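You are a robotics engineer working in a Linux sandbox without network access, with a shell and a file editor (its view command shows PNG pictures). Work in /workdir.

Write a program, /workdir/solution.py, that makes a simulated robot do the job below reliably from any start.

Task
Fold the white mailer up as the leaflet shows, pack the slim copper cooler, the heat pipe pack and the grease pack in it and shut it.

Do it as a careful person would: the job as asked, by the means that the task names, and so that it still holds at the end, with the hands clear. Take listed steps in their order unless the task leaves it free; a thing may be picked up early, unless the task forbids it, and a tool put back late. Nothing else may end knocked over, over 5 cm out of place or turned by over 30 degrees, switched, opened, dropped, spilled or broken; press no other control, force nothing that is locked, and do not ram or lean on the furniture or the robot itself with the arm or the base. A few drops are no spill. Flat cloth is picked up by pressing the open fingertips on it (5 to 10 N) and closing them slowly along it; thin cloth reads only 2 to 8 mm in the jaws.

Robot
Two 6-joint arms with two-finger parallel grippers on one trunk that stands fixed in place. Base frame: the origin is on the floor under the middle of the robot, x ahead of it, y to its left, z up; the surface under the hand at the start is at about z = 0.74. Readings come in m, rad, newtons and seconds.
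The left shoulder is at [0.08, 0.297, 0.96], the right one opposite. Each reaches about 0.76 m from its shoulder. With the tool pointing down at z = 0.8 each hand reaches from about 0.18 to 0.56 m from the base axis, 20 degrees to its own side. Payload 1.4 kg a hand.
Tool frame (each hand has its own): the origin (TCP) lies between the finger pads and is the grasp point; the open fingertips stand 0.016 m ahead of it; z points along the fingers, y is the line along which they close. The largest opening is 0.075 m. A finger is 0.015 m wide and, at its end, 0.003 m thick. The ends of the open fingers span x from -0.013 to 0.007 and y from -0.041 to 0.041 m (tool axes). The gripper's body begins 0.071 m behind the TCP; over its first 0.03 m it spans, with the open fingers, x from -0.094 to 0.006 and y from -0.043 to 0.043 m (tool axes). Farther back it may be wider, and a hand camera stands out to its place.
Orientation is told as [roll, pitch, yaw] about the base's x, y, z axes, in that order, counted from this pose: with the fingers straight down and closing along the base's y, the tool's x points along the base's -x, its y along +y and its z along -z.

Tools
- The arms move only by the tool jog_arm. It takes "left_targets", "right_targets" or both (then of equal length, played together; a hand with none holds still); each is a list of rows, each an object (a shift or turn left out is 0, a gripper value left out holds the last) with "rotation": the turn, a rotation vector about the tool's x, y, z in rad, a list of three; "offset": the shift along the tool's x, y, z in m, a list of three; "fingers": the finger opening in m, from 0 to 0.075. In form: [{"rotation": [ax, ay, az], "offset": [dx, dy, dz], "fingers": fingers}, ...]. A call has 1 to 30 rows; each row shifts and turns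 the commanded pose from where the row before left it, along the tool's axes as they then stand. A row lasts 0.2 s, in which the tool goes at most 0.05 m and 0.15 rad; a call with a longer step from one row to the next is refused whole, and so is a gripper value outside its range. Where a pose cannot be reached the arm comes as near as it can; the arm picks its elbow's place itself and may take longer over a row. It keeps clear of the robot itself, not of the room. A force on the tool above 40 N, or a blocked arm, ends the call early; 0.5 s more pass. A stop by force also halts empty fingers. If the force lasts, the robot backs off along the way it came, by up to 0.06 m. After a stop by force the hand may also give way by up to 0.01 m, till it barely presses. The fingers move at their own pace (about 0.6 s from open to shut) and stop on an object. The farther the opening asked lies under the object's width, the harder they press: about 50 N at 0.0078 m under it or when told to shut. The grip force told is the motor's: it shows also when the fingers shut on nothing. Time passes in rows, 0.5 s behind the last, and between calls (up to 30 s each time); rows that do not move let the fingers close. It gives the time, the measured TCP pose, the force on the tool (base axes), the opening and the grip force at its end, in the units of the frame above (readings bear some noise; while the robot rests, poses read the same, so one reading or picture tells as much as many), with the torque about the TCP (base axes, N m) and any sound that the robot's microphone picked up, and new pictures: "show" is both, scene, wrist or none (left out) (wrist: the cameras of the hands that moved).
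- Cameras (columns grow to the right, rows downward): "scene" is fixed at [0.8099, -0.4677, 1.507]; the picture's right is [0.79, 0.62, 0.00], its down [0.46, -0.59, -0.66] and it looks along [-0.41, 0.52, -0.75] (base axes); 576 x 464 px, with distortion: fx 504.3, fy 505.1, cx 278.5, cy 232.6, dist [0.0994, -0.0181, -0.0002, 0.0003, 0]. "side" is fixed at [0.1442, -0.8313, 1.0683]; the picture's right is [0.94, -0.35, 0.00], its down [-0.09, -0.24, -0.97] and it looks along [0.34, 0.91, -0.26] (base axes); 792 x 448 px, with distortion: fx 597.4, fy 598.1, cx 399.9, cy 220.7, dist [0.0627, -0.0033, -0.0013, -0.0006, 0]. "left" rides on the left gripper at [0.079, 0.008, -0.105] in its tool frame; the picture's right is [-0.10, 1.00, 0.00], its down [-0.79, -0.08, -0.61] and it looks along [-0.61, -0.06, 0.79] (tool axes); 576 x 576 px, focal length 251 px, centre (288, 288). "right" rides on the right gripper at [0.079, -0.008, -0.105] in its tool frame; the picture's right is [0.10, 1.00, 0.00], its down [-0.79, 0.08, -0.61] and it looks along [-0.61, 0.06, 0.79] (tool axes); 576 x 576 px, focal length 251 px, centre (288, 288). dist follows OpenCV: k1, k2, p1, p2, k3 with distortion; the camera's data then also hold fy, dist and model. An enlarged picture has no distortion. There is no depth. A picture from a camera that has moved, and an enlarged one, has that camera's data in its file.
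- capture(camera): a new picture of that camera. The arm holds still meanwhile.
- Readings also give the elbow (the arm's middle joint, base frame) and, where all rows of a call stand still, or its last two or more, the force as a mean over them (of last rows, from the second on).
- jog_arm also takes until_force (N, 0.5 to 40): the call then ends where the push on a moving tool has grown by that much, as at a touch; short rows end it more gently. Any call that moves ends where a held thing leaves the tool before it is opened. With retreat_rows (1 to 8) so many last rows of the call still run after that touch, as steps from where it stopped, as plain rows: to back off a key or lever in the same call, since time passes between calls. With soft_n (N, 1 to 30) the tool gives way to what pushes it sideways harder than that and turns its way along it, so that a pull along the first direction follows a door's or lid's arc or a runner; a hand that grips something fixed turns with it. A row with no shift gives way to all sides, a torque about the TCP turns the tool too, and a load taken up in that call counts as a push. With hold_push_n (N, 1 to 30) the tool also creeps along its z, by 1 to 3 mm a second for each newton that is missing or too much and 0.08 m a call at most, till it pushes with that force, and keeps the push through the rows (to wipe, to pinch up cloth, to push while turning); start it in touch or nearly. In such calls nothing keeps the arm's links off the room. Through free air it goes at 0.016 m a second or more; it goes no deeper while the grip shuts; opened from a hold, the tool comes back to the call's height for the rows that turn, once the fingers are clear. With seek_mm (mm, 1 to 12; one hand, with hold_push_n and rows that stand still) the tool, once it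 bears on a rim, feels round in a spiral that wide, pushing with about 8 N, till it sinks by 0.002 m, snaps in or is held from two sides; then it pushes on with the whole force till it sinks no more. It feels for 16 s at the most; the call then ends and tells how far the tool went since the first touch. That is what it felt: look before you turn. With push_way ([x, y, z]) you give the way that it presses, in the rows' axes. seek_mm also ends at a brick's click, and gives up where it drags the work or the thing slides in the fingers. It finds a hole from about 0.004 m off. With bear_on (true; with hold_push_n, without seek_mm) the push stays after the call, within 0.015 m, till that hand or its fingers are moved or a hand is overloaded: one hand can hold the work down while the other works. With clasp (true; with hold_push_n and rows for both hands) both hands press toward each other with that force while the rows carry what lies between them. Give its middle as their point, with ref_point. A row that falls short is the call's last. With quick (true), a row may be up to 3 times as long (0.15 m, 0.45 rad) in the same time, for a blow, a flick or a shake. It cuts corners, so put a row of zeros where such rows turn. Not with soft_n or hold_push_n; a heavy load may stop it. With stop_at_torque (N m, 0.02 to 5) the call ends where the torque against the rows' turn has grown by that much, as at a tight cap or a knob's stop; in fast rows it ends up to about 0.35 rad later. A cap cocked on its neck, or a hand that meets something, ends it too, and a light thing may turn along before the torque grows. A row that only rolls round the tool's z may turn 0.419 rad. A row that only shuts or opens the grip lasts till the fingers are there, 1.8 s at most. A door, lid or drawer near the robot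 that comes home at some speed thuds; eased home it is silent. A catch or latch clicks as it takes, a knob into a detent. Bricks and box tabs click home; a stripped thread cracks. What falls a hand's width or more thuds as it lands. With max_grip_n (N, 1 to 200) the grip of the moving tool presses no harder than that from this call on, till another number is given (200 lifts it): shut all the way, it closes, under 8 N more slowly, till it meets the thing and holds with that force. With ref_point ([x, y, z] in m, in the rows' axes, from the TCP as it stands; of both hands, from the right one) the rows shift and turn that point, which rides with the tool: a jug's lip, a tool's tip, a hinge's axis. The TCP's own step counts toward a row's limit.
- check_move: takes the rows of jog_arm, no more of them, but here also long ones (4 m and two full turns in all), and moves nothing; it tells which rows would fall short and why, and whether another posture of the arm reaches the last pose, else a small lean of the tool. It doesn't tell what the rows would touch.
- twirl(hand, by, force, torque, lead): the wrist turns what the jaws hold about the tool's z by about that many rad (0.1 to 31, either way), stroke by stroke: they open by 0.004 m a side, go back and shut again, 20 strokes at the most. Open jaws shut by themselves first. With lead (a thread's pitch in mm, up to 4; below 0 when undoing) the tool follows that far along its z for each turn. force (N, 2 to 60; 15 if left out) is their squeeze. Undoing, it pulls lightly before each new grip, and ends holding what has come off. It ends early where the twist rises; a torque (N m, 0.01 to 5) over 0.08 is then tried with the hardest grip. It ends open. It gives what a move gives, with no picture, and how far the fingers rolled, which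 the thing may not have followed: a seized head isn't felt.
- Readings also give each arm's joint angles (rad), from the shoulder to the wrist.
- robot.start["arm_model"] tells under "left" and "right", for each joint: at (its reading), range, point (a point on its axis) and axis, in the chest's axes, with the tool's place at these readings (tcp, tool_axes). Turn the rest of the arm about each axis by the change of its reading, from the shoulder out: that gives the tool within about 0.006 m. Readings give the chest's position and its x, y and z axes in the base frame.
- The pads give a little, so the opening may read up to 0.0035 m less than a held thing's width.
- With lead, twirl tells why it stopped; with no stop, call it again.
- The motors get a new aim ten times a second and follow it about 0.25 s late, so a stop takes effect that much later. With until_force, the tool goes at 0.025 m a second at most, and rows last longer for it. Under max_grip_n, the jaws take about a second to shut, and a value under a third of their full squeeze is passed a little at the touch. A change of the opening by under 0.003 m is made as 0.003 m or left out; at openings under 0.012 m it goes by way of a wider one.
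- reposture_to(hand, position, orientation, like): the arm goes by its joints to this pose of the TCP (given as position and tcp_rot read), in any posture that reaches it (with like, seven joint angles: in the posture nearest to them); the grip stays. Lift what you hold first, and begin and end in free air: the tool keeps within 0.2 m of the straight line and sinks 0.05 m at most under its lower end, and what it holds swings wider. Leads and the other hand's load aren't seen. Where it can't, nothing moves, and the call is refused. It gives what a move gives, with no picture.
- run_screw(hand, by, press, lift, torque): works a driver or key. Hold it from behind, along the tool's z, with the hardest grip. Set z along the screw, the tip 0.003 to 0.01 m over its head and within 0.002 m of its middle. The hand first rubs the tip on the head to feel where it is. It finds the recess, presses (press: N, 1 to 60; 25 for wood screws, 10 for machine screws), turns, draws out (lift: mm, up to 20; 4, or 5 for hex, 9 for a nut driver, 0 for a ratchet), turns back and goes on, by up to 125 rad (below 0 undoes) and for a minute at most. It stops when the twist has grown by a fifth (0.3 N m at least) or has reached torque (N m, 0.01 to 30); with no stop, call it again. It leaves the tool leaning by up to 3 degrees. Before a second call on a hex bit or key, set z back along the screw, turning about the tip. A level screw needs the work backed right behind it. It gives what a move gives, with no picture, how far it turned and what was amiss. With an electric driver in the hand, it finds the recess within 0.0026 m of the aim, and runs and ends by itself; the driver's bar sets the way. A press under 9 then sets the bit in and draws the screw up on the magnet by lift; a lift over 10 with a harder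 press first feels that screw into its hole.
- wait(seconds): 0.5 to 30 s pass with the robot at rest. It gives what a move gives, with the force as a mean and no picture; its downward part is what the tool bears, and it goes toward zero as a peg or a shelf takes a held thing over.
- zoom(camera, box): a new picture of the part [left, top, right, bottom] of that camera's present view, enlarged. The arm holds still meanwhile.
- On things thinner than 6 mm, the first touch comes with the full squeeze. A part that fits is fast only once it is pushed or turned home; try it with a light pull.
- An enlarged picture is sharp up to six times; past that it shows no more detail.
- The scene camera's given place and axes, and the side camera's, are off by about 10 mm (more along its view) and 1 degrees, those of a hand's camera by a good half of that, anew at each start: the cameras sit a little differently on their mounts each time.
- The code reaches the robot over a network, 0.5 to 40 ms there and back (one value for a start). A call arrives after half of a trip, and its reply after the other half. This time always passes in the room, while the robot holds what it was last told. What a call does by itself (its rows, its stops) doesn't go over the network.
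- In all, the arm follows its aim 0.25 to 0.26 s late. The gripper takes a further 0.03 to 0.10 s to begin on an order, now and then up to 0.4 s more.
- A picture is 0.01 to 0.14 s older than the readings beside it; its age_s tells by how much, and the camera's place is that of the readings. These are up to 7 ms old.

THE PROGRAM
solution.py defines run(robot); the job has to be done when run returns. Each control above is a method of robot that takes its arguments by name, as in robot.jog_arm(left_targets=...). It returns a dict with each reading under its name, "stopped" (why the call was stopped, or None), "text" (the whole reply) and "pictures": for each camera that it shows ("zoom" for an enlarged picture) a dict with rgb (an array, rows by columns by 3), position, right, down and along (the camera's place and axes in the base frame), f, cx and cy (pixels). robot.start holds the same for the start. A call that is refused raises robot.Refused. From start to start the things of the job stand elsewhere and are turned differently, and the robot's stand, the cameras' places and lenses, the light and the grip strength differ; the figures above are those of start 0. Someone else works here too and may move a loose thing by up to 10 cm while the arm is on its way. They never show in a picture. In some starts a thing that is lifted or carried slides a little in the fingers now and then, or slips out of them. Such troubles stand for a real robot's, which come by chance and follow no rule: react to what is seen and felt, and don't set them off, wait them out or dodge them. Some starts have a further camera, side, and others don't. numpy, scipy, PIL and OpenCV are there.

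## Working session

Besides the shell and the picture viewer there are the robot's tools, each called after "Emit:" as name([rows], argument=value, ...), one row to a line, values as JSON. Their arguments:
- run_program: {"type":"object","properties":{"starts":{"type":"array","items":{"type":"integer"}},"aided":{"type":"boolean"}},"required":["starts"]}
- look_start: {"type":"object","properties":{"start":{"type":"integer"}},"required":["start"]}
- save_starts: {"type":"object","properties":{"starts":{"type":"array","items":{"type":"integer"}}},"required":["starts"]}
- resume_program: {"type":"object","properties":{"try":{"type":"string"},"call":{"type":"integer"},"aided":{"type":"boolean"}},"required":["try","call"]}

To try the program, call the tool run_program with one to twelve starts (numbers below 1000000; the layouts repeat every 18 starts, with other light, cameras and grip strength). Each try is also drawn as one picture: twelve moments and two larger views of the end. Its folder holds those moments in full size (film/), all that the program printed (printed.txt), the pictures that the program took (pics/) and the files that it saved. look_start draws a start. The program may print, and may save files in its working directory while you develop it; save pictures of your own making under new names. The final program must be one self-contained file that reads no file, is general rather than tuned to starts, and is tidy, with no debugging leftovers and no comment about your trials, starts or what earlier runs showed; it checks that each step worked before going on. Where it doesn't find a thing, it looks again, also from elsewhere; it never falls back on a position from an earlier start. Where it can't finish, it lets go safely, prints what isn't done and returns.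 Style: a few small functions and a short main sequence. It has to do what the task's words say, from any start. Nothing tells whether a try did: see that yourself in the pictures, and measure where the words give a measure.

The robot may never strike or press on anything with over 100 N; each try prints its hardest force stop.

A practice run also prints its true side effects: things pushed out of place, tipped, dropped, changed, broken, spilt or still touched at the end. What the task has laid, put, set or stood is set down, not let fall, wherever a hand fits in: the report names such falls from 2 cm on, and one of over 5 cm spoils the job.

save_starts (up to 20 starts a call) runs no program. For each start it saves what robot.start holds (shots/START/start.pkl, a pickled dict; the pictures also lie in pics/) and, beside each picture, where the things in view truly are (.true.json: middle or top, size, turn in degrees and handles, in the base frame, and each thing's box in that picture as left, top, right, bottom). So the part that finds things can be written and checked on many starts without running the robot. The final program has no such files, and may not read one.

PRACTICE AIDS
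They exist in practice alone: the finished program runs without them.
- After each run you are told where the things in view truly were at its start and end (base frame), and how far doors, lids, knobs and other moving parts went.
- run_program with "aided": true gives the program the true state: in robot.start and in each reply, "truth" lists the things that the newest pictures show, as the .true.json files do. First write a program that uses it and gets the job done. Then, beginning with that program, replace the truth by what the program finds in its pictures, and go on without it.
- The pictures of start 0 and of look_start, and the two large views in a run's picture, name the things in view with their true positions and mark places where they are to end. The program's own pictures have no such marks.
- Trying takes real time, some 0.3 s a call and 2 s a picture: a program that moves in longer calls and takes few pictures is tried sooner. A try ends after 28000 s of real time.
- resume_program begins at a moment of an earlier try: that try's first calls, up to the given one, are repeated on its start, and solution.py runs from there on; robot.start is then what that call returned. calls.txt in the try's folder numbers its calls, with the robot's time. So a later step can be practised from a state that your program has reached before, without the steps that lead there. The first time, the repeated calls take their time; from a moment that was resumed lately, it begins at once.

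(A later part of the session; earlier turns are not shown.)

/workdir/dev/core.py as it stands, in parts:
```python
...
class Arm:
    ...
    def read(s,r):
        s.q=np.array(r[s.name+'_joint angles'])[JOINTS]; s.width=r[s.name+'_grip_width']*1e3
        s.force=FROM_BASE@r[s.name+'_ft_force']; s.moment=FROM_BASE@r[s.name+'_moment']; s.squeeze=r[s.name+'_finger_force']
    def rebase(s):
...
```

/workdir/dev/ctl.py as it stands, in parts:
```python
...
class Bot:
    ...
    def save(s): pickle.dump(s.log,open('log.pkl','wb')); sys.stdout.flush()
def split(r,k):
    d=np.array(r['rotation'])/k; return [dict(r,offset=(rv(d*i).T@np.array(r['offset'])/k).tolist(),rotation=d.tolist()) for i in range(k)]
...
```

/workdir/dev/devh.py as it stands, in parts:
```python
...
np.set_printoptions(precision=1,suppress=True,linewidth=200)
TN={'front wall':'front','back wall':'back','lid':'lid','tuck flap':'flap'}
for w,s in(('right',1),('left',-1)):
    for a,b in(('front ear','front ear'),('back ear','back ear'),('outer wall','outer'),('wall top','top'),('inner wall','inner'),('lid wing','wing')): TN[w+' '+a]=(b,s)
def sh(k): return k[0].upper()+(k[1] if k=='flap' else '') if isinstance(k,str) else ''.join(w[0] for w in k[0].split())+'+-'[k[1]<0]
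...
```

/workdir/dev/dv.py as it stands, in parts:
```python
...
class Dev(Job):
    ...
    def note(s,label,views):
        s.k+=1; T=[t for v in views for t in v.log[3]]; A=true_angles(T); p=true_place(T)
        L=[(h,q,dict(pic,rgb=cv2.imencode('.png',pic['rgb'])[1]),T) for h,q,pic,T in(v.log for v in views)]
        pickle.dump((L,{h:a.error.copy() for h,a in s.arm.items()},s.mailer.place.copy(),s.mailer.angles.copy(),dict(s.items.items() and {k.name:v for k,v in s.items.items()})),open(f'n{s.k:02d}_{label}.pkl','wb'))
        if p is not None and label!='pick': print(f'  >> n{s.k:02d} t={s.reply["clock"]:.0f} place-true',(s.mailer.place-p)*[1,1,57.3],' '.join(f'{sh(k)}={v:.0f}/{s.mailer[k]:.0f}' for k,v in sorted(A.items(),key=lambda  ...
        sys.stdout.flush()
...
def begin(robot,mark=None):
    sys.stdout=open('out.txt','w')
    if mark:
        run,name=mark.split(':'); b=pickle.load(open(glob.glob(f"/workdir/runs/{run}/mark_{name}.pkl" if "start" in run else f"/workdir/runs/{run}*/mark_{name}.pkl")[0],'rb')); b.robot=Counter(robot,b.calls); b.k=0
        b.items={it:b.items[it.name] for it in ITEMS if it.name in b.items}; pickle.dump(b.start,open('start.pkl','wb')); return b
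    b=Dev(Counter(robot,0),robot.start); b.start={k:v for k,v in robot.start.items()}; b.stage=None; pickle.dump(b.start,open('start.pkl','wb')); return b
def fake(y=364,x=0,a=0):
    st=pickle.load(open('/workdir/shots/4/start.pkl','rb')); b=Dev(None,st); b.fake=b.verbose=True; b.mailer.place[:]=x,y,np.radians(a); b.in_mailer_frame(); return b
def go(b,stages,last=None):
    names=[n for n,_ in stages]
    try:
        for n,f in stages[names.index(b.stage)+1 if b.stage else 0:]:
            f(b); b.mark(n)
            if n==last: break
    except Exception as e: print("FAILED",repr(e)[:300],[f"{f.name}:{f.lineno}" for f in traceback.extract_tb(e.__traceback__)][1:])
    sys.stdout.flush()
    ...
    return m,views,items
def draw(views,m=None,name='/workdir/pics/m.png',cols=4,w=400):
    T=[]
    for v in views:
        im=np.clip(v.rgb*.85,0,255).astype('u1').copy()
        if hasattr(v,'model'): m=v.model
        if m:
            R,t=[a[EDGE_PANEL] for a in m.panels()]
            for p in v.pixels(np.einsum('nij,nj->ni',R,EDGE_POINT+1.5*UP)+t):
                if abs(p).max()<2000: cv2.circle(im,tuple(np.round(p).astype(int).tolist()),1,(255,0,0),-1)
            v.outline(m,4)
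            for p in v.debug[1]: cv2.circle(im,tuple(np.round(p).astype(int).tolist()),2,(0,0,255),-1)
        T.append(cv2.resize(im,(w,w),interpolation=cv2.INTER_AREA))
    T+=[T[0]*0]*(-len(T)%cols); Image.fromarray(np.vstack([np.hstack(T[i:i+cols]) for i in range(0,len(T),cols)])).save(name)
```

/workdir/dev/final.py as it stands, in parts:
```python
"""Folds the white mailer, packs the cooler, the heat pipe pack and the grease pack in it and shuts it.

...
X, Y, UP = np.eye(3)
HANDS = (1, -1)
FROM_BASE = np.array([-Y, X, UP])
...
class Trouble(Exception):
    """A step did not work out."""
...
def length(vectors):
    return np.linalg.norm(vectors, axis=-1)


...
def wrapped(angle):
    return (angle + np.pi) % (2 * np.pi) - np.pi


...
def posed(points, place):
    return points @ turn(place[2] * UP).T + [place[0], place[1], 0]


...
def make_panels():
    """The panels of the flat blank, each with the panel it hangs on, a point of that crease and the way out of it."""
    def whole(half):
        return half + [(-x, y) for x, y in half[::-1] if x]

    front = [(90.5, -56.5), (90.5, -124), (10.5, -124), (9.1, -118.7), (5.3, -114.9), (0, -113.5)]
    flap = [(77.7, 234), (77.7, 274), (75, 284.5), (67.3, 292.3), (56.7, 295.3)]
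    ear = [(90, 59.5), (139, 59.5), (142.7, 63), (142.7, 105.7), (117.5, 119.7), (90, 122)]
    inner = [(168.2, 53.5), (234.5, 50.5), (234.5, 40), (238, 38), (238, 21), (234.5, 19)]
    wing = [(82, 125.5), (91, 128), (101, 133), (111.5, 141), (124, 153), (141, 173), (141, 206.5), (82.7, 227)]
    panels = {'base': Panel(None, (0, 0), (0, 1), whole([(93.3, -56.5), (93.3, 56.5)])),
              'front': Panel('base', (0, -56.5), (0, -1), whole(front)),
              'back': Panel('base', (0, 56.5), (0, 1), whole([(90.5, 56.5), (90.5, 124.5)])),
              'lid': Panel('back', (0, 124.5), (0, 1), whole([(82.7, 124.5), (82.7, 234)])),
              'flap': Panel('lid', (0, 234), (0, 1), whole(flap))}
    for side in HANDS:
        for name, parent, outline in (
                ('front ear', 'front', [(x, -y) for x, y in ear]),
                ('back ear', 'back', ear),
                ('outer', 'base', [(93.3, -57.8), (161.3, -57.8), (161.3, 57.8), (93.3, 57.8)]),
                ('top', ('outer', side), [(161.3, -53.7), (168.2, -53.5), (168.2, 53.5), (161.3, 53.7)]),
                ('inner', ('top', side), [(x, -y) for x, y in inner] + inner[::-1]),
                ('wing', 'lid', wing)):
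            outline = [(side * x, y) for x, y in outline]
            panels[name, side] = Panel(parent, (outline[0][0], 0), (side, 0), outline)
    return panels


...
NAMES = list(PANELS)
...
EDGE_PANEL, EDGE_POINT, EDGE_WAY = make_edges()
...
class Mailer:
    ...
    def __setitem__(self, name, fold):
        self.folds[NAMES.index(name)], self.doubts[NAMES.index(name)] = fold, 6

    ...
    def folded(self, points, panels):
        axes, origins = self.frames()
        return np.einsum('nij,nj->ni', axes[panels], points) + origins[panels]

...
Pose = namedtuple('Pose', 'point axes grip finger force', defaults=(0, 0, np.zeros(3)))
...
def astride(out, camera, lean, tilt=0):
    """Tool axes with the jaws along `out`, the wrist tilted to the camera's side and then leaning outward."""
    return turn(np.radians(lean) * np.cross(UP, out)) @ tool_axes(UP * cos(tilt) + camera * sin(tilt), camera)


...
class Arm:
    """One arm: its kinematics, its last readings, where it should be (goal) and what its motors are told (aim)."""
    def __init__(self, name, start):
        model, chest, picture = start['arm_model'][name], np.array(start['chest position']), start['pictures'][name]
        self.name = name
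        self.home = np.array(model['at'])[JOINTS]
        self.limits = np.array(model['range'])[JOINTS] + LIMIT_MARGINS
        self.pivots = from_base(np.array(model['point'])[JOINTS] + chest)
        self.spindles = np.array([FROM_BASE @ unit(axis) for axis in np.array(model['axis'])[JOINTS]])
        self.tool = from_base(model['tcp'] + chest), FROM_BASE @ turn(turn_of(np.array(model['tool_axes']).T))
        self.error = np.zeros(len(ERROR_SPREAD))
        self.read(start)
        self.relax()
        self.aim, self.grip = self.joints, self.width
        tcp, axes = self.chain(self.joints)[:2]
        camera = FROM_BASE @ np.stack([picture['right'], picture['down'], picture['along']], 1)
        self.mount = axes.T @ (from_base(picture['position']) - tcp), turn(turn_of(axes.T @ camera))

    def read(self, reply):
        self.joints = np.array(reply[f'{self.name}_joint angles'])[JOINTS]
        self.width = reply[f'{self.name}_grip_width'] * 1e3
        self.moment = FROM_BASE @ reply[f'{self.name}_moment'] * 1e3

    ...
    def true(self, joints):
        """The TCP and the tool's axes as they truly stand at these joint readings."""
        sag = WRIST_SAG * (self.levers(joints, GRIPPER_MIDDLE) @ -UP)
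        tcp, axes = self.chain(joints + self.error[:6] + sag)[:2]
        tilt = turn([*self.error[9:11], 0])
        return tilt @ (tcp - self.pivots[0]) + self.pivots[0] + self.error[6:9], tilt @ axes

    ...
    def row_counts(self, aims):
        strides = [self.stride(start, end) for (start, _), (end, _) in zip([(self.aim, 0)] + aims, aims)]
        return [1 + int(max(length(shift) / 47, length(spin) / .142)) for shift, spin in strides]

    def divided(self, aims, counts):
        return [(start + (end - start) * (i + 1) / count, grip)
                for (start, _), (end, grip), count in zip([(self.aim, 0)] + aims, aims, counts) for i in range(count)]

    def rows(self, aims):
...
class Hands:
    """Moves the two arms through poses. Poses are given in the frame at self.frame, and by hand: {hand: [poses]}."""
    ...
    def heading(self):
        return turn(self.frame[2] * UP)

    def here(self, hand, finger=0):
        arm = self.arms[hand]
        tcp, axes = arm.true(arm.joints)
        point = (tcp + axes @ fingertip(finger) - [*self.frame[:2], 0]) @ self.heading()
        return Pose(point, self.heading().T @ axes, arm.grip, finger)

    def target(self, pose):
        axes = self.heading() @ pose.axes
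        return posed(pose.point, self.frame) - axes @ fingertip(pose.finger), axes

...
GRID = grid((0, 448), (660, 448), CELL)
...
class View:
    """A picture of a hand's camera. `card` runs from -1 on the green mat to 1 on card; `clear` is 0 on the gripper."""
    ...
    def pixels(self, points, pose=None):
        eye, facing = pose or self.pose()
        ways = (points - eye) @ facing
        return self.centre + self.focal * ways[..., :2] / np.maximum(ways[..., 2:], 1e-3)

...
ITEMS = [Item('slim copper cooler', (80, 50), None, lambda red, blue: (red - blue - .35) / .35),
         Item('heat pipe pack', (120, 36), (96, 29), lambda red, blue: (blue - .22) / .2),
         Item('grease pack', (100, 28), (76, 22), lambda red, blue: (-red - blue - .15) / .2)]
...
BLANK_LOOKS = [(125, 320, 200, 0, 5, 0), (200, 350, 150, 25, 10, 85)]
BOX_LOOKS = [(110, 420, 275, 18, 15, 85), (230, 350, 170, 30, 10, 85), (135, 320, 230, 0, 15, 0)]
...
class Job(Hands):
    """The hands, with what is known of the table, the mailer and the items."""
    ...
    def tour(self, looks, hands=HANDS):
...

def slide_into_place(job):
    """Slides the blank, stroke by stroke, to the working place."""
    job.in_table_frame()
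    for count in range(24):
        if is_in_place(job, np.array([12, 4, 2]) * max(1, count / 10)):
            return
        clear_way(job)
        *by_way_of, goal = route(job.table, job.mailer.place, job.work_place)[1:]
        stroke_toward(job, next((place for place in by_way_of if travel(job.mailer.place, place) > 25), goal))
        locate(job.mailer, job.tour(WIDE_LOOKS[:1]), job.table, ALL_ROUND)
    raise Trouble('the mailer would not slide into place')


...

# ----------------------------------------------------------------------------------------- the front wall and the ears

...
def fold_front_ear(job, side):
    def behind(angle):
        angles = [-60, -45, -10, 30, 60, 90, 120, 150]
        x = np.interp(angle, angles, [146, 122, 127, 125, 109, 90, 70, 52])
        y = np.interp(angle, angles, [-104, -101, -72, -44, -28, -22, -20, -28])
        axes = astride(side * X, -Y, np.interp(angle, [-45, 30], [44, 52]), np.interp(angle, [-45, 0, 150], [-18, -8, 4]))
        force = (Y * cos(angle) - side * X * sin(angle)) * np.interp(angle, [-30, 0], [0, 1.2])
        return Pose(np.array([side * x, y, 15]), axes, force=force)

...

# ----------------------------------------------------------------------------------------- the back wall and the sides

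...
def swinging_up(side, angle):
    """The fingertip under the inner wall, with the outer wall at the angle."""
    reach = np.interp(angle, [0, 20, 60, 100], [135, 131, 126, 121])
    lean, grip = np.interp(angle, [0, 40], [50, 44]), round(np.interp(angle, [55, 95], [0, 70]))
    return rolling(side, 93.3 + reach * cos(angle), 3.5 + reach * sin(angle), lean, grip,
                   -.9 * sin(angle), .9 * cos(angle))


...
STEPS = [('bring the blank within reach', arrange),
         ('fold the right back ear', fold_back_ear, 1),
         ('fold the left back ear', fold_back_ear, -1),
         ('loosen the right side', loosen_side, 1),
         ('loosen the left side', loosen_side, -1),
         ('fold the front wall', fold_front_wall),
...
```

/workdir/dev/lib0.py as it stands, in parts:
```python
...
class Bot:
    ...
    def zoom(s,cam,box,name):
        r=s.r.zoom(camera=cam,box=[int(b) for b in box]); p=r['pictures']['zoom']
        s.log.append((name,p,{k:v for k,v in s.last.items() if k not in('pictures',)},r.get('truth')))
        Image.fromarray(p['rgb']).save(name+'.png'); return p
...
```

```bash
cd /workdir/dev; python - <<'E'
s=open('final.py').read()
s=s.replace('''        axes = astride(side * X, -Y, np.interp(angle, [-45, 30], [44, 52]), np.interp(angle, [-45, 0, 150], [-18, -8, 4]))
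''','''        lean, tilt = np.interp(angle, [-45, 30], [44, 52]), np.interp(angle, [-45, 0, 150], [-18, -8, 4])
''').replace("return Pose(np.array([side * x, y, 15]), axes, force=force)","return Pose(np.array([side * x, y, 15]), astride(side * X, -Y, lean, tilt), force=force)")
open('final.py','w').write(s)
E
cat > fx.py <<'E'
"""dev harness round final.py: logs, marks, truth for printing only"""
import sys,pickle,os,glob,traceback,time
import numpy as np, cv2
import final as F
from final import *
from PIL import Image
np.set_printoptions(precision=1,suppress=True,linewidth=200)
TN={'front wall':'front','back wall':'back','lid':'lid','tuck flap':'flap'}
for w,s in(('right',1),('left',-1)):
    for a,b in(('front ear','front ear'),('back ear','back ear'),('outer wall','outer'),('wall top','top'),('inner wall','inner'),('lid wing','wing')): TN[w+' '+a]=(b,s)
def sh(k): return k[0].upper()+(k[1] if k=='flap' else '') if isinstance(k,str) else ''.join(w[0] for w in k[0].split())+'+-'[k[1]<0]
def true_place(T,name='white mailer'):
    m=[t for t in T if t['name']==name]
    return np.array([-m[0]['centre'][1]*1e3,m[0]['centre'][0]*1e3,wrapped(np.radians(m[0]['yaw']+90))]) if m else None
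def true_angles(T): return {TN[t['name'][13:]]:t['now'] for t in T if 'now' in t and t['name'][13:] in TN}
class S: k=0; shown={}; counts=None; job=None; pics=[]; truth=[]; spy=None; clock=0; save=True; verbose=False; force=0
def say(*a): print(*a); sys.stdout.flush()
class Proxy:
    def __init__(s,r,n): s.r=r; s.n=n; s.start=r.start; s.Refused=r.Refused
    def __getattr__(s,k):
        f=getattr(s.r,k)
        def g(**a):
            s.n+=1; r=f(**a)
            if k=='capture':
                arm=[x for x in S.job.arms.items() if x[1].name==a['camera']]
                if arm: S.pics.append((arm[0][0],arm[0][1].joints,r['pictures'][a['camera']])); S.truth+=r.get('truth',[])
            if 'clock' in r:
                S.clock=r['clock']; S.force=max(S.force,*[np.linalg.norm(r[n+'_ft_force']) for n in('left','right')]); S.reply=r
            if r.get('heard'): say('   SOUND',r['heard'],where())
            if r.get('stopped'): say('   STOP',r['stopped'][:150],where(),r['left_ft_force'],r['right_ft_force'])
            return r
        return g
def where(): return '<'+' '.join(f'{f.name}:{f.lineno}' for f in traceback.extract_stack() if f.filename.endswith('final.py') and f.name not in('send','play','move','swing','track','wait'))+'>'
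def dump(label):
    j=S.job; S.k+=1
    if S.save: pickle.dump(([(h,q,dict(p,rgb=cv2.imencode('.jpg',p['rgb'],[1,97,cv2.IMWRITE_JPEG_SAMPLING_FACTOR,cv2.IMWRITE_JPEG_SAMPLING_FACTOR_444])[1])) for h,q,p in S.pics],{h:a.error.copy() for h,a in j.arms.items()},j.mailer,j.table,S.truth,S.before),open(f'n{S.k:02d}_{label}.pkl','wb'))
def state():
    j=S.job; A=true_angles(S.truth); p=true_place(S.truth); m=j.mailer
    if p is None: A={n:m[n] for n in NAMES[1:]}
    out=f'at {m.place*[1,1,57.3]} '+(f'err {np.r_[(m.place-p)[:2],57.3*wrapped(m.place[2]-p[2])]} ' if p is not None else '')
    out+=' '.join(f'{sh(k)}={v:.0f}/{m[k]:.0f}' for k,v in sorted(A.items(),key=lambda kv:sh(kv[0])) if abs(v-S.shown.get(k,0))>2.5 or abs(v-m[k])>8); S.shown={**S.shown,**{k:v for k,v in A.items() if abs(v-S.shown.get(k,0))>2.5}}
    return out
def logged(name,show):
    f=getattr(F,name)
    def g(*a,**k):
        import copy; S.pics=[]; S.truth=[]; S.before=copy.deepcopy(S.job.mailer)
        try: return f(*a,**k)
        finally: dump(name); say(f' n{S.k:02d} t={S.clock:.0f} {name}',show(*a,**k))
    setattr(F,name,g)
def patch():
    fit0,find0,init0,tour0,locate0=F.fit,F.find_item,F.Trouble.__init__,F.Job.tour,F.locate
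    def fit(*a,**k): S.counts=fit0(*a,**k); return S.counts
    def find(item,views,*a,**k):
        r=find0(item,views,*a,**k); p=true_place(S.truth[::-1],item.name)
        say(f'   find {item.name[:6]} v{len(views)} s={r[0]:.2f}',r[1]*[1,1,57.3],'' if p is None else f'err {np.r_[(r[1]-p)[:2],28.65*wrapped(2*(r[1][2]-p[2]))]}')
        if len(views)==1: S.pics=S.pics[-1:]; S.before=None; dump('find'); S.pics=[]; S.truth=[]
        return r
    def init(s,*a): init0(s,*a); say('   TROUBLE',str(a)[:200],where())
    def locate(m,views,*a):
        locate0(m,views,*a)
        if len(views)==2 and 'slide_into' in where() and 'inspect' not in where(): say('   slid',state(),S.counts); S.truth=[]; S.pics=[]
    F.fit,F.find_item,F.Trouble.__init__,F.locate=fit,find,init,locate
    logged('inspect',lambda *a,**k:f'{state()} c={S.counts.mean():.0f}')
    logged('survey',lambda j:f'{state()} c={np.median(S.counts):.0f} edge {j.table and j.table.edge}')
    move0=F.Hands.move
    def move(s,poses,*a,**k):
        move0(s,poses,*a,**k)
        if S.verbose:
            for h,p in poses.items():
                arm=s.arms[h]; p=p[-1]; say('    ','LR'[h>0],np.round(p.point),'e',s.here(h,p.finger).point-p.point,'F',(s.heading().T@FROM_BASE@S.reply[arm.name+'_ft_force']).round(),'w %.1f'%arm.width,where().split()[-1])
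        if S.spy and any(w in where() for w in S.spy): spy()
    F.Hands.move=move
def project(c,P):
    d=P-c['position']; x,y=d@c['right']/(d@c['along']),d@c['down']/(d@c['along']); return c['cx']+c['f']*x,c['cy']+c['f']*y
def spy(pt=np.array([0,10,70]),half=150,cam=None):
    j=S.job; cam=cam or getattr(S,'cam','side'); cam=cam if cam in S.start['pictures'] else 'scene'; S.k+=1; c=S.start['pictures'][cam]; H,W=c['rgb'].shape[:2]
    P=((posed(pt,j.mailer.place)+740*UP)/1e3)@FROM_BASE; u,v=project(c,P); k=c['f']*half/1e3/((P-c['position'])@c['along'])
    r=j.robot.zoom(camera=cam,box=[int(max(0,u-k)),int(max(0,v-k)),int(min(W,u+k)),int(min(H,v+k))]); Image.fromarray(r['pictures']['zoom']['rgb']).save(f'e{S.k:02d}.png')
    T=r.get('truth',[]); A=true_angles(T); p=true_place(T); ch={k:v for k,v in A.items() if abs(v-S.shown.get(k,0))>1.5}
    say(f'  >> e{S.k:02d}',' '.join(f'{sh(k)}={v:.0f}' for k,v in sorted(ch.items(),key=lambda kv:sh(kv[0]))),'|',p*[1,1,57.3] if p is not None else '',where().split()[-1]); S.shown={**S.shown,**ch}
def mark(n):
    j=S.job; r,items=j.robot,j.items; j.robot=None; j.items={k.name:v for k,v in items.items()}
    pickle.dump((j,r.n,S.start,S.shown),open(f'mark_{n}.pkl','wb')); j.robot,j.items=r,items
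    say(f'--- MARK {n} call {r.n} t {S.clock:.0f} F {S.force:.0f} cpu {time.process_time():.0f} ({F.STEPS[n][0]})'); S.force=0
def begin(robot,at=None):
    sys.stdout=open('out.txt','w'); patch(); first=0
    if at:
        run,n=at.split(':'); j,calls,S.start,S.shown=pickle.load(open(glob.glob(f"/workdir/runs/{run}/mark_{n}.pkl" if "start" in run else f"/workdir/runs/{run}*/mark_{n}.pkl")[0],'rb'))
        j.robot=Proxy(robot,calls); j.items={it:j.items[it.name] for it in ITEMS if it.name in j.items}; first=int(n)+1
    else: S.start=dict(robot.start); j=Job(Proxy(robot,0))
    pickle.dump(S.start,open('start.pkl','wb')); S.job=j; S.first=first; return j
def go(last=99):
    for n,(name,f,*a) in list(enumerate(F.STEPS))[S.first:last+1]:
        try: f(S.job,*a)
        except Exception as e:
            say('FAILED',name,repr(e)[:200],[f"{f.name}:{f.lineno}" for f in traceback.extract_tb(e.__traceback__)][1:]); return
        mark(n)
    say('DONE')
def load(path):
    start=pickle.load(open(os.path.dirname(path)+'/start.pkl','rb')); L,err,m,table,T,before=pickle.load(open(path,'rb')); arms={1:Arm('right',start),-1:Arm('left',start)}; views=[]
    for h,q,pic in L: arms[h].joints=q; arms[h].error[:]=err[h]; views.append(View(arms[h],dict(pic,rgb=cv2.imdecode(pic['rgb'],1))))
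    return m,views,table,T,before
def draw(views,m=None,name='/workdir/pics/m.png',cols=4,w=400):
    T=[]
    for v in views:
        im=np.clip(v.rgb*.85,0,255).astype('u1').copy()
        if m:
            for p in v.pixels(m.folded(EDGE_POINT+1.5*UP,EDGE_PANEL)):
                if abs(p).max()<2000: cv2.circle(im,tuple(np.round(p).astype(int).tolist()),1,(255,0,0),-1)
        T.append(cv2.resize(im,(w,w),interpolation=cv2.INTER_AREA))
    cols=min(cols,len(T)); T+=[T[0]*0]*(-len(T)%cols); Image.fromarray(np.vstack([np.hstack(T[i:i+cols]) for i in range(0,len(T),cols)])).save(name)
E
cat > fsol.sh <<'E'
#!/bin/bash
# fsol.sh mark last [code]
cat > /workdir/solution.py <<F
import sys; sys.path.insert(0,'/workdir/dev')
from fx import *
def run(robot):
    job=begin(robot,'$1'); ${3:-pass}
    go(${2:-99})
F
cd /workdir; python -c "import solution"; [ -n "$1" ] && grep "MARK ${1#*:} " runs/${1%:*}*/out.txt -H; true
E
chmod +x fsol.sh
cat > ffk.py <<'E'
"""dry run: an ideal robot that follows its rows; no pictures"""
from fx import *
import sys
st=pickle.load(open('/workdir/shots/4/start.pkl','rb'))
class R: start=st; Refused=KeyError
class Fake(Job):
    t=0
    def send(s,aims,**o):
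        c=np.max([s.arms[h].row_counts(x) for h,x in aims.items()],0); s.t+=.7+.2*c.sum()
        for h,x in aims.items():
            a=s.arms[h]; a.rows(a.divided(x,c)); a.aim,a.grip=x[-1]; a.joints=a.goal; a.width=max(a.grip,2.2)+(20 if 'prise' in where() else 0)
        s.clicks+=1; return True
    def wait(s,t): s.t+=t
    def look(s,hands): s.t+=.5; return []
    def play(s,paths,settle,**o):
        Job.play(s,paths,settle,**o)
    def line(s,arm,poses,step):
        p=Job.line(s,arm,poses,step); e=length(arm.true(p[-1].joints)[0]-s.target(poses[-1])[0])
        if e>1: print('   UNREACH',arm.name,poses[-1].point,round(e,1),where())
        return p
    def arc(s,arm,poses):
        p=Job.arc(s,arm,poses); e=length(arm.true(p[-1].joints)[0]-s.target(poses[-1])[0])
        if e>1: print('   UNREACH',arm.name,poses[-1].point,round(e,1),where())
        return p
j=Fake(R); S.job=j
m,views,_=None,None,None
class T(Table):
    def __init__(s): s.edge=200; s.free=np.full(GRID.shape[:2],200.)
j.table=T(); j.work_place=np.array([0,float(sys.argv[1]),0]); j.mailer.place[:]=50,430,2
j.items={it:np.array([x,y,1.]) for it,(x,y) in zip(ITEMS,((300,350),(-380,480),(500,600)))}
F.survey=lambda job:None; F.locate=lambda *a:None; F.inspect=lambda job,ranges=None,hands=HANDS:job.tour(BOX_LOOKS if job.mailer['outer',-1]>60 else BLANK_LOOKS,hands)
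F.holds=lambda *a:True; F.find_item=lambda item,*a:(1,j.items[item]); F.seek=lambda job,item:job.items.__setitem__(item,np.array([350,430,1.]))
j.table.working_place=lambda:j.work_place
for name,f,*a in F.STEPS:
    t=time.time(); f(j,*a); print(name,round(j.t),'cpu',round(time.time()-t,1))
E
python ffk.py 364
```

```text
bring the blank within reach 95 cpu 2.1
fold the right back ear 159 cpu 0.3
fold the left back ear 224 cpu 0.3
loosen the right side 258 cpu 0.1
loosen the left side 293 cpu 0.1
fold the front wall 372 cpu 0.3
fold the right front ear 406 cpu 0.2
fold the left front ear 439 cpu 0.2
fold the back wall and the right side 511 cpu 0.3
fold the left side 576 cpu 0.3
fold the right wing 621 cpu 0.2
fold the left wing 666 cpu 0.2
fold the flap 707 cpu 0.2
pack the slim copper cooler 736 cpu 0.1
pack the heat pipe pack 764 cpu 0.2
pack the grease pack 795 cpu 0.4
shut the lid 871 cpu 0.3
```

```bash
cd /workdir/dev; ./fsol.sh "" 99
```

```text
(no output)
```

Emit:
run_program(starts=[4,3], aided=true)

```text
start 4: the program ran to its end; ended at 1094 s after 1132 calls; force stops 0; side effects: none; picture: runs/091_start4/film.png
truly, at the start (base frame, m): white mailer middle [0.359, 0.013, 0.741], turned -90.0 degrees; slim copper cooler middle [0.464, 0.322, 0.748], turned 128.0 degrees; white mailer inside top [0.363, 0.013, 0.743], turned -90.0 degrees; heat pipe pack middle [0.448, -0.297, 0.748], turned -32.0 degrees; grease pack middle [0.633, 0.233, 0.748], turned -173.0 degrees; white mailer right outer wall middle [0.358, -0.115, 0.741], turned to -0.0 degrees (shut 90.0, open 0.0); white mailer right front ear middle [0.269, -0.101, 0.741], turned to -0.0 degrees (shut 90.0, open 0.0); white mailer right wall top middle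 [0.358, -0.152, 0.741], turned to 0.0 degrees (shut 90.0, open 0.0); white mailer right inner wall middle [0.358, -0.189, 0.741], turned to 0.0 degrees (shut 90.0, open 0.0); white mailer right back ear middle [0.448, -0.103, 0.741], turned to 0.0 degrees (shut 90.0, open 0.0); white mailer front wall middle [0.269, 0.014, 0.741], turned to 0.0 degrees (shut 90.0, open 0.0); white mailer back wall middle [0.45, 0.012, 0.741], turned to -0.0 degrees (shut 90.0, open 0.0); white mailer right lid wing middle [0.538, -0.096, 0.741], turned to 0.0 degrees (shut 90.0, open 0.0); white mailer left front ear middle [0.271, 0.129, 0.741], turned to -0.0 degrees (shut 90.0, open 0.0); white mailer lid middle [0.539, 0.011, 0.741], turned to -0.0 degrees (shut 90.0, open 0.0); white mailer left outer wall middle [0.361, 0.14, 0.741], turned to -0.0 degrees (shut 90.0, open 0.0)
truly, at the end (base frame, m): white mailer middle [0.249, 0.51, 0.741], turned -72.0 degrees; slim copper cooler middle [0.271, 0.476, 0.751], turned 108.0 degrees; white mailer inside top [0.252, 0.512, 0.743], turned -72.0 degrees; heat pipe pack middle [0.264, 0.495, 0.767], turned 108.0 degrees; grease pack middle [0.271, 0.489, 0.783], turned 107.0 degrees; white mailer right lid wing middle [0.305, 0.441, 0.865], turned to 86.2 degrees (shut 90.0, open 0.0); white mailer right wall top middle [0.276, 0.424, 0.809], turned to 91.2 degrees (shut 90.0, open 0.0); white mailer right outer wall middle [0.277, 0.421, 0.776], turned to 89.6 degrees (shut 90.0, open 0.0); white mailer right front ear middle [0.246, 0.415, 0.774], turned to 89.5 degrees (shut 90.0, open 0.0); white mailer right inner wall middle [0.275, 0.428, 0.776], turned to 88.2 degrees (shut 90.0, open 0.0); white mailer right back ear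 middle [0.306, 0.434, 0.774], turned to 89.5 degrees (shut 90.0, open 0.0); white mailer tuck flap middle [0.277, 0.52, 0.926], turned to 78.8 degrees (shut 90.0, open 0.0); white mailer lid middle [0.304, 0.528, 0.864], turned to -2.2 degrees (shut 90.0, open 0.0); white mailer front wall middle [0.195, 0.493, 0.775], turned to 89.4 degrees (shut 90.0, open 0.0); white mailer back wall middle [0.302, 0.528, 0.776], turned to 90.4 degrees (shut 90.0, open 0.0)
truly, parts that move: white mailer right outer wall turns from 90 (shut) to 0 (open) degrees: -0 at the start, -0 to 90.4 on the way, 89.6 at the end; white mailer right front ear turns from 90 (shut) to 0 (open) degrees: -0 at the start, -69.7 to 152.1 on the way, 89.5 at the end; white mailer right wall top turns from 90 (shut) to 0 (open) degrees: 0 at the start, -0.1 to 94.9 on the way, 91.2 at the end; white mailer right inner wall turns from 90 (shut) to 0 (open) degrees: 0 at the start, 0 to 109.7 on the way, 88.2 at the end; white mailer right back ear turns from 90 (shut) to 0 (open) degrees: 0 at the start, 0 to 156.9 on the way, 89.5 at the end; white mailer front wall turns from 90 (shut) to 0 (open) degrees: 0 at the start, 0 to 158.6 on the way, 89.4 at the end; white mailer back wall turns from 90 (shut) to 0 (open) degrees: -0 at the start, -0 to 91 on the way, 90.4 at the end; white mailer right lid wing turns from 90 (shut) to 0 (open) degrees: 0 at the start, 0 to 150 on the way, 86.2 at the end

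start 3: the program ran to its end; ended at 1509 s after 1509 calls; force stops 1, the hardest at 77 N; side effects: none; picture: runs/091_start3/film.png
truly, at the start (base frame, m): white mailer middle [0.456, -0.01, 0.741], turned -116.0 degrees; slim copper cooler middle [0.63, 0.434, 0.748], turned 148.0 degrees; white mailer inside top [0.46, -0.012, 0.743], turned -116.0 degrees; heat pipe pack middle [0.641, -0.262, 0.748], turned -97.0 degrees; grease pack middle [0.441, 0.235, 0.748], turned -49.0 degrees; white mailer right front ear middle [0.326, -0.075, 0.741], turned to -0.0 degrees (shut 90.0, open 0.0); white mailer right outer wall middle [0.401, -0.125, 0.741], turned to -0.0 degrees (shut 90.0, open 0.0); white mailer right wall top middle [0.384, -0.158, 0.741], turned to 0.0 degrees (shut 90.0, open 0.0); white mailer right inner wall middle [0.368, -0.191, 0.741], turned to 0.0 degrees (shut 90.0, open 0.0); white mailer front wall middle [0.375, 0.029, 0.741], turned to 0.0 degrees (shut 90.0, open 0.0); white mailer right back ear middle [0.486, -0.153, 0.741], turned to 0.0 degrees (shut 90.0, open 0.0); white mailer left front ear middle [0.427, 0.132, 0.741], turned to -0.0 degrees (shut 90.0, open 0.0); white mailer back wall middle [0.538, -0.05, 0.741], turned to -0.0 degrees (shut 90.0, open 0.0); white mailer right lid wing middle [0.571, -0.185, 0.741], turned to 0.0 degrees (shut 90.0, open 0.0); white mailer left outer wall middle [0.512, 0.105, 0.741], turned to -0.0 degrees (shut 90.0, open 0.0); white mailer left wall top middle [0.528, 0.138, 0.741], turned to 0.0 degrees (shut 90.0, open 0.0)
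truly, at the end (base frame, m): white mailer middle [0.385, -0.016, 0.741], turned -78.0 degrees; slim copper cooler middle [0.386, -0.015, 0.751], turned 104.0 degrees; white mailer inside top [0.389, -0.015, 0.743], turned -78.0 degrees; heat pipe pack middle [0.391, -0.019, 0.767], turned -79.0 degrees; grease pack middle [0.386, -0.018, 0.783], turned -79.0 degrees; white mailer left wall top middle [0.367, 0.072, 0.809], turned to 93.3 degrees (shut 90.0, open 0.0); white mailer right wall top middle [0.403, -0.104, 0.809], turned to 93.3 degrees (shut 90.0, open 0.0); white mailer right front ear middle [0.372, -0.111, 0.774], turned to 89.5 degrees (shut 90.0, open 0.0); white mailer right lid wing middle [0.403, -0.096, 0.782], turned to 89.1 degrees (shut 90.0, open 0.0); white mailer left lid wing middle [0.37, 0.065, 0.782], turned to 89.1 degrees (shut 90.0, open 0.0); white mailer lid middle [0.385, -0.016, 0.807], turned to 91.5 degrees (shut 90.0, open 0.0); white mailer left front ear middle [0.336, 0.066, 0.774], turned to 89.5 degrees (shut 90.0, open 0.0); white mailer left outer wall middle [0.366, 0.076, 0.776], turned to 89.6 degrees (shut 90.0, open 0.0); white mailer right outer wall middle [0.404, -0.108, 0.776], turned to 89.6 degrees (shut 90.0, open 0.0); white mailer right inner wall middle [0.402, -0.101, 0.776], turned to 86.1 degrees (shut 90.0, open 0.0); white mailer left inner wall middle [0.368, 0.069, 0.776], turned to 86.0 degrees (shut 90.0, open 0.0)
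truly, parts that move: white mailer right front ear turns from 90 (shut) to 0 (open) degrees: -0 at the start, -72 to 149.3 on the way, 89.5 at the end; white mailer right outer wall turns from 90 (shut) to 0 (open) degrees: -0 at the start, -0 to 90.4 on the way, 89.6 at the end; white mailer right wall top turns from 90 (shut) to 0 (open) degrees: 0 at the start, -0.1 to 94.2 on the way, 93.3 at the end; white mailer right inner wall turns from 90 (shut) to 0 (open) degrees: 0 at the start, 0 to 110.6 on the way, 86.1 at the end; white mailer front wall turns from 90 (shut) to 0 (open) degrees: 0 at the start, -0.1 to 159.3 on the way, 89.4 at the end; white mailer right back ear turns from 90 (shut) to 0 (open) degrees: 0 at the start, 0 to 159.3 on the way, 89.5 at the end; white mailer left front ear turns from 90 (shut) to 0 (open) degrees: -0 at the start, -72 to 151.8 on the way, 89.5 at the end; white mailer back wall turns from 90 (shut) to 0 (open) degrees: -0 at the start, -0 to 91 on the way, 90.9 at the end
```

```bash
cd /workdir; for d in runs/091_start4 runs/091_start3; do echo == $d; cut -c1-170 $d/out.txt; done
```

```text
== runs/091_start4
   find slim c v8 s=0.89 [-322.5  449.5   37. ] err [ -0.5 -14.5  -1. ]
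   find heat p v8 s=0.75 [296.  433.5  58.5] err [ -1.  -14.5   0.5]
   find grease v8 s=0.39 [-235.   615.5   97. ] err [ -2.  -17.5   0. ]
 n01 t=41 survey at [-13.9 345.2  -0.4] err [ -0.9 -13.8  -0.4]  c=116 edge 208.0
   find heat p v1 s=0.77 [298.  435.5  58.5] err [  1.  -12.5   0.5]
   slid at [  0.9 360.1   0.3] err [ -0.1 -15.9   0.3]  [185 190]
   find slim c v8 s=0.89 [-321.5  448.5   37. ] err [  0.5 -15.5  -1. ]
   find heat p v8 s=0.76 [399.5 426.5  90. ] err [ -1.5 -14.5   0. ]
   find grease v8 s=0.40 [-234.5  615.5   97. ] err [ -1.5 -17.5   0. ]
 n03 t=128 survey at [  0.7 361.1   0.3] err [ -0.3 -14.9   0.3]  c=118 edge 208.0
--- MARK 0 call 167 t 128 F 15 cpu 24 (bring the blank within reach)
 n04 t=168 inspect at [  0.5 359.4   1.7] err [ -0.5 -15.6  -0.3] be+=13/13 c=169
 n05 t=202 inspect at [  0.8 360.    1.7] err [ -0.2 -15.   -0.3] be+=92/93 c=176
--- MARK 1 call 231 t 202 F 20 cpu 31 (fold the right back ear)
 n06 t=235 inspect at [  1.5 359.2   1. ] err [ -0.5 -15.8   0. ] be-=13/13 c=176
 n07 t=269 inspect at [  1.4 359.7   1. ] err [  0.4 -15.3  -0. ] be-=92/93 c=184
--- MARK 2 call 291 t 269 F 22 cpu 37 (fold the left back ear)
 n08 t=303 inspect at [  2.7 357.5   1.9] err [ -0.3 -15.5  -0.1] i+=10/10 c=183
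--- MARK 3 call 324 t 303 F 16 cpu 40 (loosen the right side)
 n09 t=338 inspect at [  1.8 356.5   1.7] err [ -0.2 -15.5  -0.3] i-=10/11 c=181
--- MARK 4 call 357 t 338 F 18 cpu 44 (loosen the left side)
 n10 t=378 inspect at [  1.9 356.8   1.3] err [ -0.1 -15.2   0.3] F=15/15 c=176
 n11 t=420 inspect at [  2.4 357.9   1.7] err [ -0.6 -15.1  -0.3] F=92/92 fe+=-37/-36 fe-=-37/-36 c=164
--- MARK 5 call 437 t 420 F 24 cpu 50 (fold the front wall)
 n12 t=457 inspect at [  1.8 357.7   1.8] err [ -1.2 -15.3  -0.2] F=85/84 fe+=88/86 c=159
--- MARK 6 call 470 t 457 F 15 cpu 53 (fold the right front ear)
 n13 t=493 inspect at [  2.1 357.5   1.8] err [ -0.9 -15.5  -0.2] fe-=87/89 c=162
--- MARK 7 call 503 t 493 F 20 cpu 56 (fold the left front ear)
 n14 t=539 inspect at [  1.5 352.6   1.1] err [ -0.5 -15.4   0.1] B=86/84 c=74
   SOUND click, click <fold_right_side:1379 roll_side:1368 seat:1348>
--- MARK 8 call 587 t 572 F 22 cpu 58 (fold the back wall and the right side)
 n15 t=589 inspect at [ -3.4 355.8   1.4] err [ -1.4 -13.2   0.4] F=88/87 i+=98/90 o+=90/89 t+=82/90 c=82
   SOUND click, click <fold_left_side:1388 roll_side:1368 seat:1348>
 n16 t=638 inspect at [ -6.8 363.8   0.8] err [ -0.8 -14.2  -0.2] fe-=90/90 i-=98/90 o-=90/89 t+=82/90 t-=81/90 c=87
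--- MARK 9 call 656 t 638 F 22 cpu 62 (fold the left side)
 n17 t=688 inspect at [ -6.9 363.4   0.4] err [ -0.9 -14.6  -0.6] Fl=-8/-2 i-=87/90 t+=82/91 t-=92/90 w+=87/87 c=93
--- MARK 10 call 698 t 688 F 18 cpu 66 (fold the right wing)
 n18 t=739 inspect at [ -6.7 362.7   0.3] err [ -0.7 -15.3  -0.7] i+=86/91 t+=93/92 w-=86/85 c=102
--- MARK 11 call 740 t 739 F 19 cpu 70 (fold the left wing)
 n19 t=785 inspect at [ -6.6 363.4   0.4] err [ -0.6 -14.6   0.4] Fl=55/54 L=-38/-35 c=117
--- MARK 12 call 778 t 785 F 18 cpu 79 (fold the flap)
   find slim c v1 s=0.64 [-322.   449.    38.5] err [  0.  -15.    0.5]
   find slim c v1 s=0.42 [-36.6 346.9  95.5] err [-30.6 -26.1 -85.5]
--- MARK 13 call 814 t 822 F 10 cpu 80 (pack the slim copper cooler)
   find heat p v1 s=0.10 [334.  498.5  90. ] err [ -1.  -15.5  -1. ]
   find heat p v8 s=0.70 [333.5 499.   91.5] err [ -1.5 -15.    0.5]
   find heat p v1 s=0.77 [335.5 500.   91.5] err [  0.5 -14.    0.5]
   find heat p v1 s=0.57 [-12.1 358.9  -1.5] err [ -0.1 -15.1  -0.5]
--- MARK 14 call 880 t 873 F 11 cpu 81 (pack the heat pipe pack)
   find grease v1 s=0.43 [-232.5  632.5   97. ] err [ 0.5 -0.5  0. ]
   find grease v1 s=0.56 [-233.   627.5   97. ] err [ 0.  -5.5  0. ]
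   find grease v1 s=0.42 [-236.  633.   96.] err [-3.  0. -1.]
   find grease v1 s=0.62 [-236.5  624.5   97. ] err [-3.5 -8.5  0. ]
   find grease v1 s=0.46 [-237.  632.   97.] err [-4. -1.  0.]
   find grease v1 s=0.70 [-234.   622.5   97. ] err [ -1.  -10.5   0. ]
   find grease v1 s=0.50 [-234.   632.5   97. ] err [-1.  -0.5  0. ]
   find grease v1 s=0.66 [-233.5  624.    97. ] err [-0.5 -9.   0. ]
   find grease v1 s=0.56 [-233.   628.5   97. ] err [ 0.  -4.5  0. ]
   find grease v1 s=0.71 [-20.1 361.9   0. ] err [ -1.1 -15.1   0. ]
--- MARK 15 call 964 t 927 F 17 cpu 85 (pack the grease pack)
 n35 t=940 inspect at [ -7.2 360.1   1.1] err [ -1.2 -14.9   0.1] w-=81/80 c=114
   STOP stopped in row 2 (right hand): the arm was blocked; the commanded pose is now the measured one <shut:1514 work_at:1130 action:1506> [-1.8, 2.1, 4.0] [3.1, -0.6, 1
   TROUBLE ('stopped in row 2 (right hand): the arm was blocked; the commanded pose is now the measured one',) <shut:1514 work_at:1130 action:1506 after_stop:411>
 n36 t=998 inspect at [167.7 717.3 -10. ] err [677.7 468.3 -28. ] B=90/89 Fl=79/55 L=-2/-36 w-=86/80 c=45
 n37 t=1094 inspect at [-47.3 757.4  -9. ] err [462.7 508.4 -27. ] F=89/109 L=-2/92 c=85
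--- MARK 16 call 1132 t 1094 F 36 cpu 106 (shut the lid)
DONE
== runs/091_start3
   find slim c v8 s=0.76 [-436.5  633.    58.5] err [-2.5  3.   0.5]
   find heat p v8 s=0.64 [258.5 639.  173. ] err [-3.5 -2.   0. ]
   find grease v8 s=0.59 [-237.   443.    41.5] err [-2.   2.   0.5]
 n01 t=39 survey at [  8.9 458.9 -25.7] err [-1.1  2.9  0.3]  c=124 edge 324.0
   find grease v1 s=0.48 [-236.5  443.5   43. ] err [-1.5  2.5  2. ]
   slid at [ -1.  424.2 -10.1] err [-1.   1.2 -0.1]  [178 155]
   slid at [ -0.  409.8  -3.9] err [-1.   0.8  0.1]  [177 165]
   slid at [ -0.2 407.7  -2.3] err [-0.2  0.7 -0.3]  [169 166]
   slid at [ -0.1 405.6  -1.3] err [-1.1  0.6  0.7]  [175 167]
   slid at [ -0.2 405.6  -1.3] err [-1.2  0.6  0.7]  [171 166]
   slid at [ -0.2 405.9  -1.3] err [-1.2  0.9  0.7]  [169 167]
   slid at [ -0.1 405.7  -1.3] err [-1.1  0.7  0.7]  [176 168]
   slid at [ -0.6 406.1  -1.3] err [-1.6  1.1  0.7]  [176 158]
   slid at [  0.1 405.6  -1.3] err [-0.9  0.6  0.7]  [175 165]
   slid at [ -0.8 405.6  -1.3] err [-1.8  0.6  0.7]  [168 163]
   slid at [ -0.7 405.8  -1.3] err [-1.7  0.8 -0.3]  [172 162]
   slid at [  0.5 405.1  -1.2] err [-0.5  0.1 -0.2]  [175 166]
   slid at [ -0.3 405.1  -1.2] err [-1.3  0.1 -0.2]  [171 160]
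   find slim c v8 s=0.77 [-434.5  630.5   57. ] err [-0.5  0.5 -1. ]
   find heat p v8 s=0.65 [259.5 638.5 173. ] err [-2.5 -2.5  0. ]
   find grease v8 s=0.66 [-399.5  426.5   90. ] err [-1.5  0.5  0. ]
 n03 t=344 survey at [  0.  406.3  -1.2] err [-1.   1.3 -0.2]  c=118 edge 324.0
--- MARK 0 call 395 t 344 F 16 cpu 43 (bring the blank within reach)
 n04 t=385 inspect at [  1.  405.3  -0.5] err [-1.   0.3  0.5] be+=13/12 c=150
 n05 t=419 inspect at [  1.5 406.   -0.5] err [-0.5  1.   0.5] be+=93/94 c=162
--- MARK 1 call 459 t 419 F 18 cpu 49 (fold the right back ear)
 n06 t=453 inspect at [  2.7 404.9  -1.9] err [-0.3  0.9  0.1] be-=13/13 c=156
 n07 t=487 inspect at [  2.5 405.1  -1.9] err [-0.5  1.1  0.1] be-=93/93 c=168
--- MARK 2 call 525 t 487 F 20 cpu 56 (fold the left back ear)
 n08 t=523 inspect at [  4.  403.8  -1.4] err [-1.   1.8  0.6] i+=10/11 c=163
--- MARK 3 call 560 t 523 F 15 cpu 59 (loosen the right side)
 n09 t=558 inspect at [  3.7 403.9  -1.4] err [-0.3  1.9  0.6] i-=10/9 c=164
--- MARK 4 call 591 t 558 F 13 cpu 62 (loosen the left side)
 n10 t=596 inspect at [  3.9 403.7  -1.5] err [-0.1  1.7  0.5] F=15/15 c=161
 n11 t=639 inspect at [  5.7 403.4  -1.3] err [-0.3  1.4 -0.3] F=92/92 fe+=-38/-38 fe-=-38/-37 c=159
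--- MARK 5 call 667 t 639 F 25 cpu 68 (fold the front wall)
 n12 t=675 inspect at [  5.1 403.   -1.3] err [-0.9  1.  -0.3] F=84/84 fe+=87/87 c=165
--- MARK 6 call 700 t 675 F 17 cpu 71 (fold the right front ear)
 n13 t=712 inspect at [  6.1 403.   -1.3] err [ 0.1  1.  -0.3] fe-=88/86 c=173
--- MARK 7 call 733 t 712 F 18 cpu 74 (fold the left front ear)
 n14 t=758 inspect at [  8.5 394.2  -0.9] err [-0.5  1.2  0.1] B=84/82 be+=90/92 be-=90/93 c=90
   SOUND click, click <fold_right_side:1379 roll_side:1368 seat:1348>
--- MARK 8 call 817 t 792 F 24 cpu 76 (fold the back wall and the right side)
 n15 t=809 inspect at [  9.1 398.9   0.2] err [-0.9  3.9  1.2] F=88/88 fe+=90/90 i+=100/90 o+=90/90 t+=81/90 c=75
   STOP stopped in row 13 (left hand): the held thing left the tool; the commanded pose is now the measured one <fold_left_side:1388 roll_side:1365> [1.0, -0.6, 1.2] [-0.
   SOUND click, click <fold_left_side:1388 roll_side:1368 seat:1348>
 n16 t=861 inspect at [  4.7 407.4   1.6] err [-0.3  2.4  0.6] i+=99/91 i-=93/90 o-=90/88 t+=80/91 t-=86/90 c=96
--- MARK 9 call 892 t 861 F 23 cpu 81 (fold the left side)
 n17 t=912 inspect at [  6.7 408.    0.5] err [-0.3  3.  -0.5] Fl=-10/-3 i-=86/90 t+=80/93 t-=93/89 w+=87/85 c=107
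--- MARK 10 call 934 t 912 F 20 cpu 84 (fold the right wing)
 n18 t=964 inspect at [  7.2 408.    0.9] err [ 0.2  3.  -0.1] i+=86/92 t+=93/93 w-=87/86 c=106
--- MARK 11 call 976 t 964 F 20 cpu 88 (fold the left wing)
   STOP stopped in row 16 (left hand): the force on the tool passed its limit at 77 N (the readings are from after the stop); the commanded pose is now the me <fold_flap:
   TROUBLE ('stopped in row 16 (left hand): the force on the tool passed its limit at 77 N (the readings are from after the stop); the commanded pose is now the measured 
 n19 t=1008 inspect at [ 10.3 404.1   3.1] err [0.3 2.1 0.1]  c=115
   TROUBLE ('the jaws missed the card',) <fold_flap:1476 work_at:1130 action:1468 pinch:1276>
 n20 t=1053 inspect at [ 11.1 384.5  14.6] err [0.1 2.5 0.6] Fl=-6/-5 c=113
 n21 t=1103 inspect at [ 10.9 384.5  14.5] err [-0.1  2.5  0.5] Fl=57/58 L=-41/-40 c=114
--- MARK 12 call 1088 t 1103 F 20 cpu 110 (fold the flap)
   find slim c v8 s=0.84 [-403.   567.5   68.5] err [-2.   1.5 -0.5]
   find slim c v1 s=0.48 [-405.5  568.5   71.5] err [-4.5  2.5  2.5]
   find slim c v1 s=0.60 [ -6.1 365.  105.5] err [-16.1 -12.   89.5]
--- MARK 13 call 1160 t 1169 F 15 cpu 112 (pack the slim copper cooler)
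   find heat p v8 s=0.60 [290.  573.5 168.5] err [-2.  -0.5  1.5]
   find heat p v1 s=0.72 [289.5 579.  167. ] err [-2.5  5.   0. ]
   find heat p v1 s=0.68 [289.  578.5 167. ] err [-3.   4.5  0. ]
   find heat p v1 s=0.67 [ 12.9 387.   14.5] err [-1.1  1.  -0.5]
--- MARK 14 call 1238 t 1232 F 16 cpu 114 (pack the heat pipe pack)
   find grease v1 s=0.68 [-398.   427.5   90. ] err [0.  1.5 0. ]
   find grease v1 s=0.66 [ 12.4 383.   15.5] err [-0.6  2.   0.5]
--- MARK 15 call 1274 t 1261 F 13 cpu 115 (pack the grease pack)
 n29 t=1274 inspect at [ 10.7 381.7  15.2] err [-0.3  2.7  0.2]  c=122
   TROUBLE ("left hand would fall short: row 6 (row 6: the arm would meet the robot's body; short by 0.019 m and 0.052 rad; no clear posture reaches the last pose from he
 n30 t=1306 inspect at [ 11.4 383.1  13.8] err [-0.6  3.1 -0.2] L=-35/-36 c=119
   TROUBLE ("left hand would fall short: row 6 (row 6: the arm would meet the robot's body; short by 0.011 m and 0.035 rad; no clear posture reaches the last pose from he
 n31 t=1343 inspect at [ 12.3 384.4  12.6] err [-0.7  2.4 -0.4] L=-32/-32 c=121
   TROUBLE ("left hand would fall short: row 6 (row 6: the arm would meet the robot's body; short by 0.003 m and 0.017 rad; no clear posture reaches the last pose from he
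 n32 t=1379 inspect at [ 13.4 385.5  11.1] err [-0.6  2.5  0.1]  c=112
 n33 t=1450 inspect at [ 15.5 385.4  11.4] err [0.5 2.4 0.4] L=92/86 c=138
 n34 t=1509 inspect at [ 16.2 387.   11.5] err [ 0.2  2.  -0.5]  c=137
   TROUBLE ('the card would not stay folded',) <shut:1514 work_at:1140>
FAILED shut the lid Trouble('the card would not stay folded') ['shut:1514', 'work_at:1140']
```

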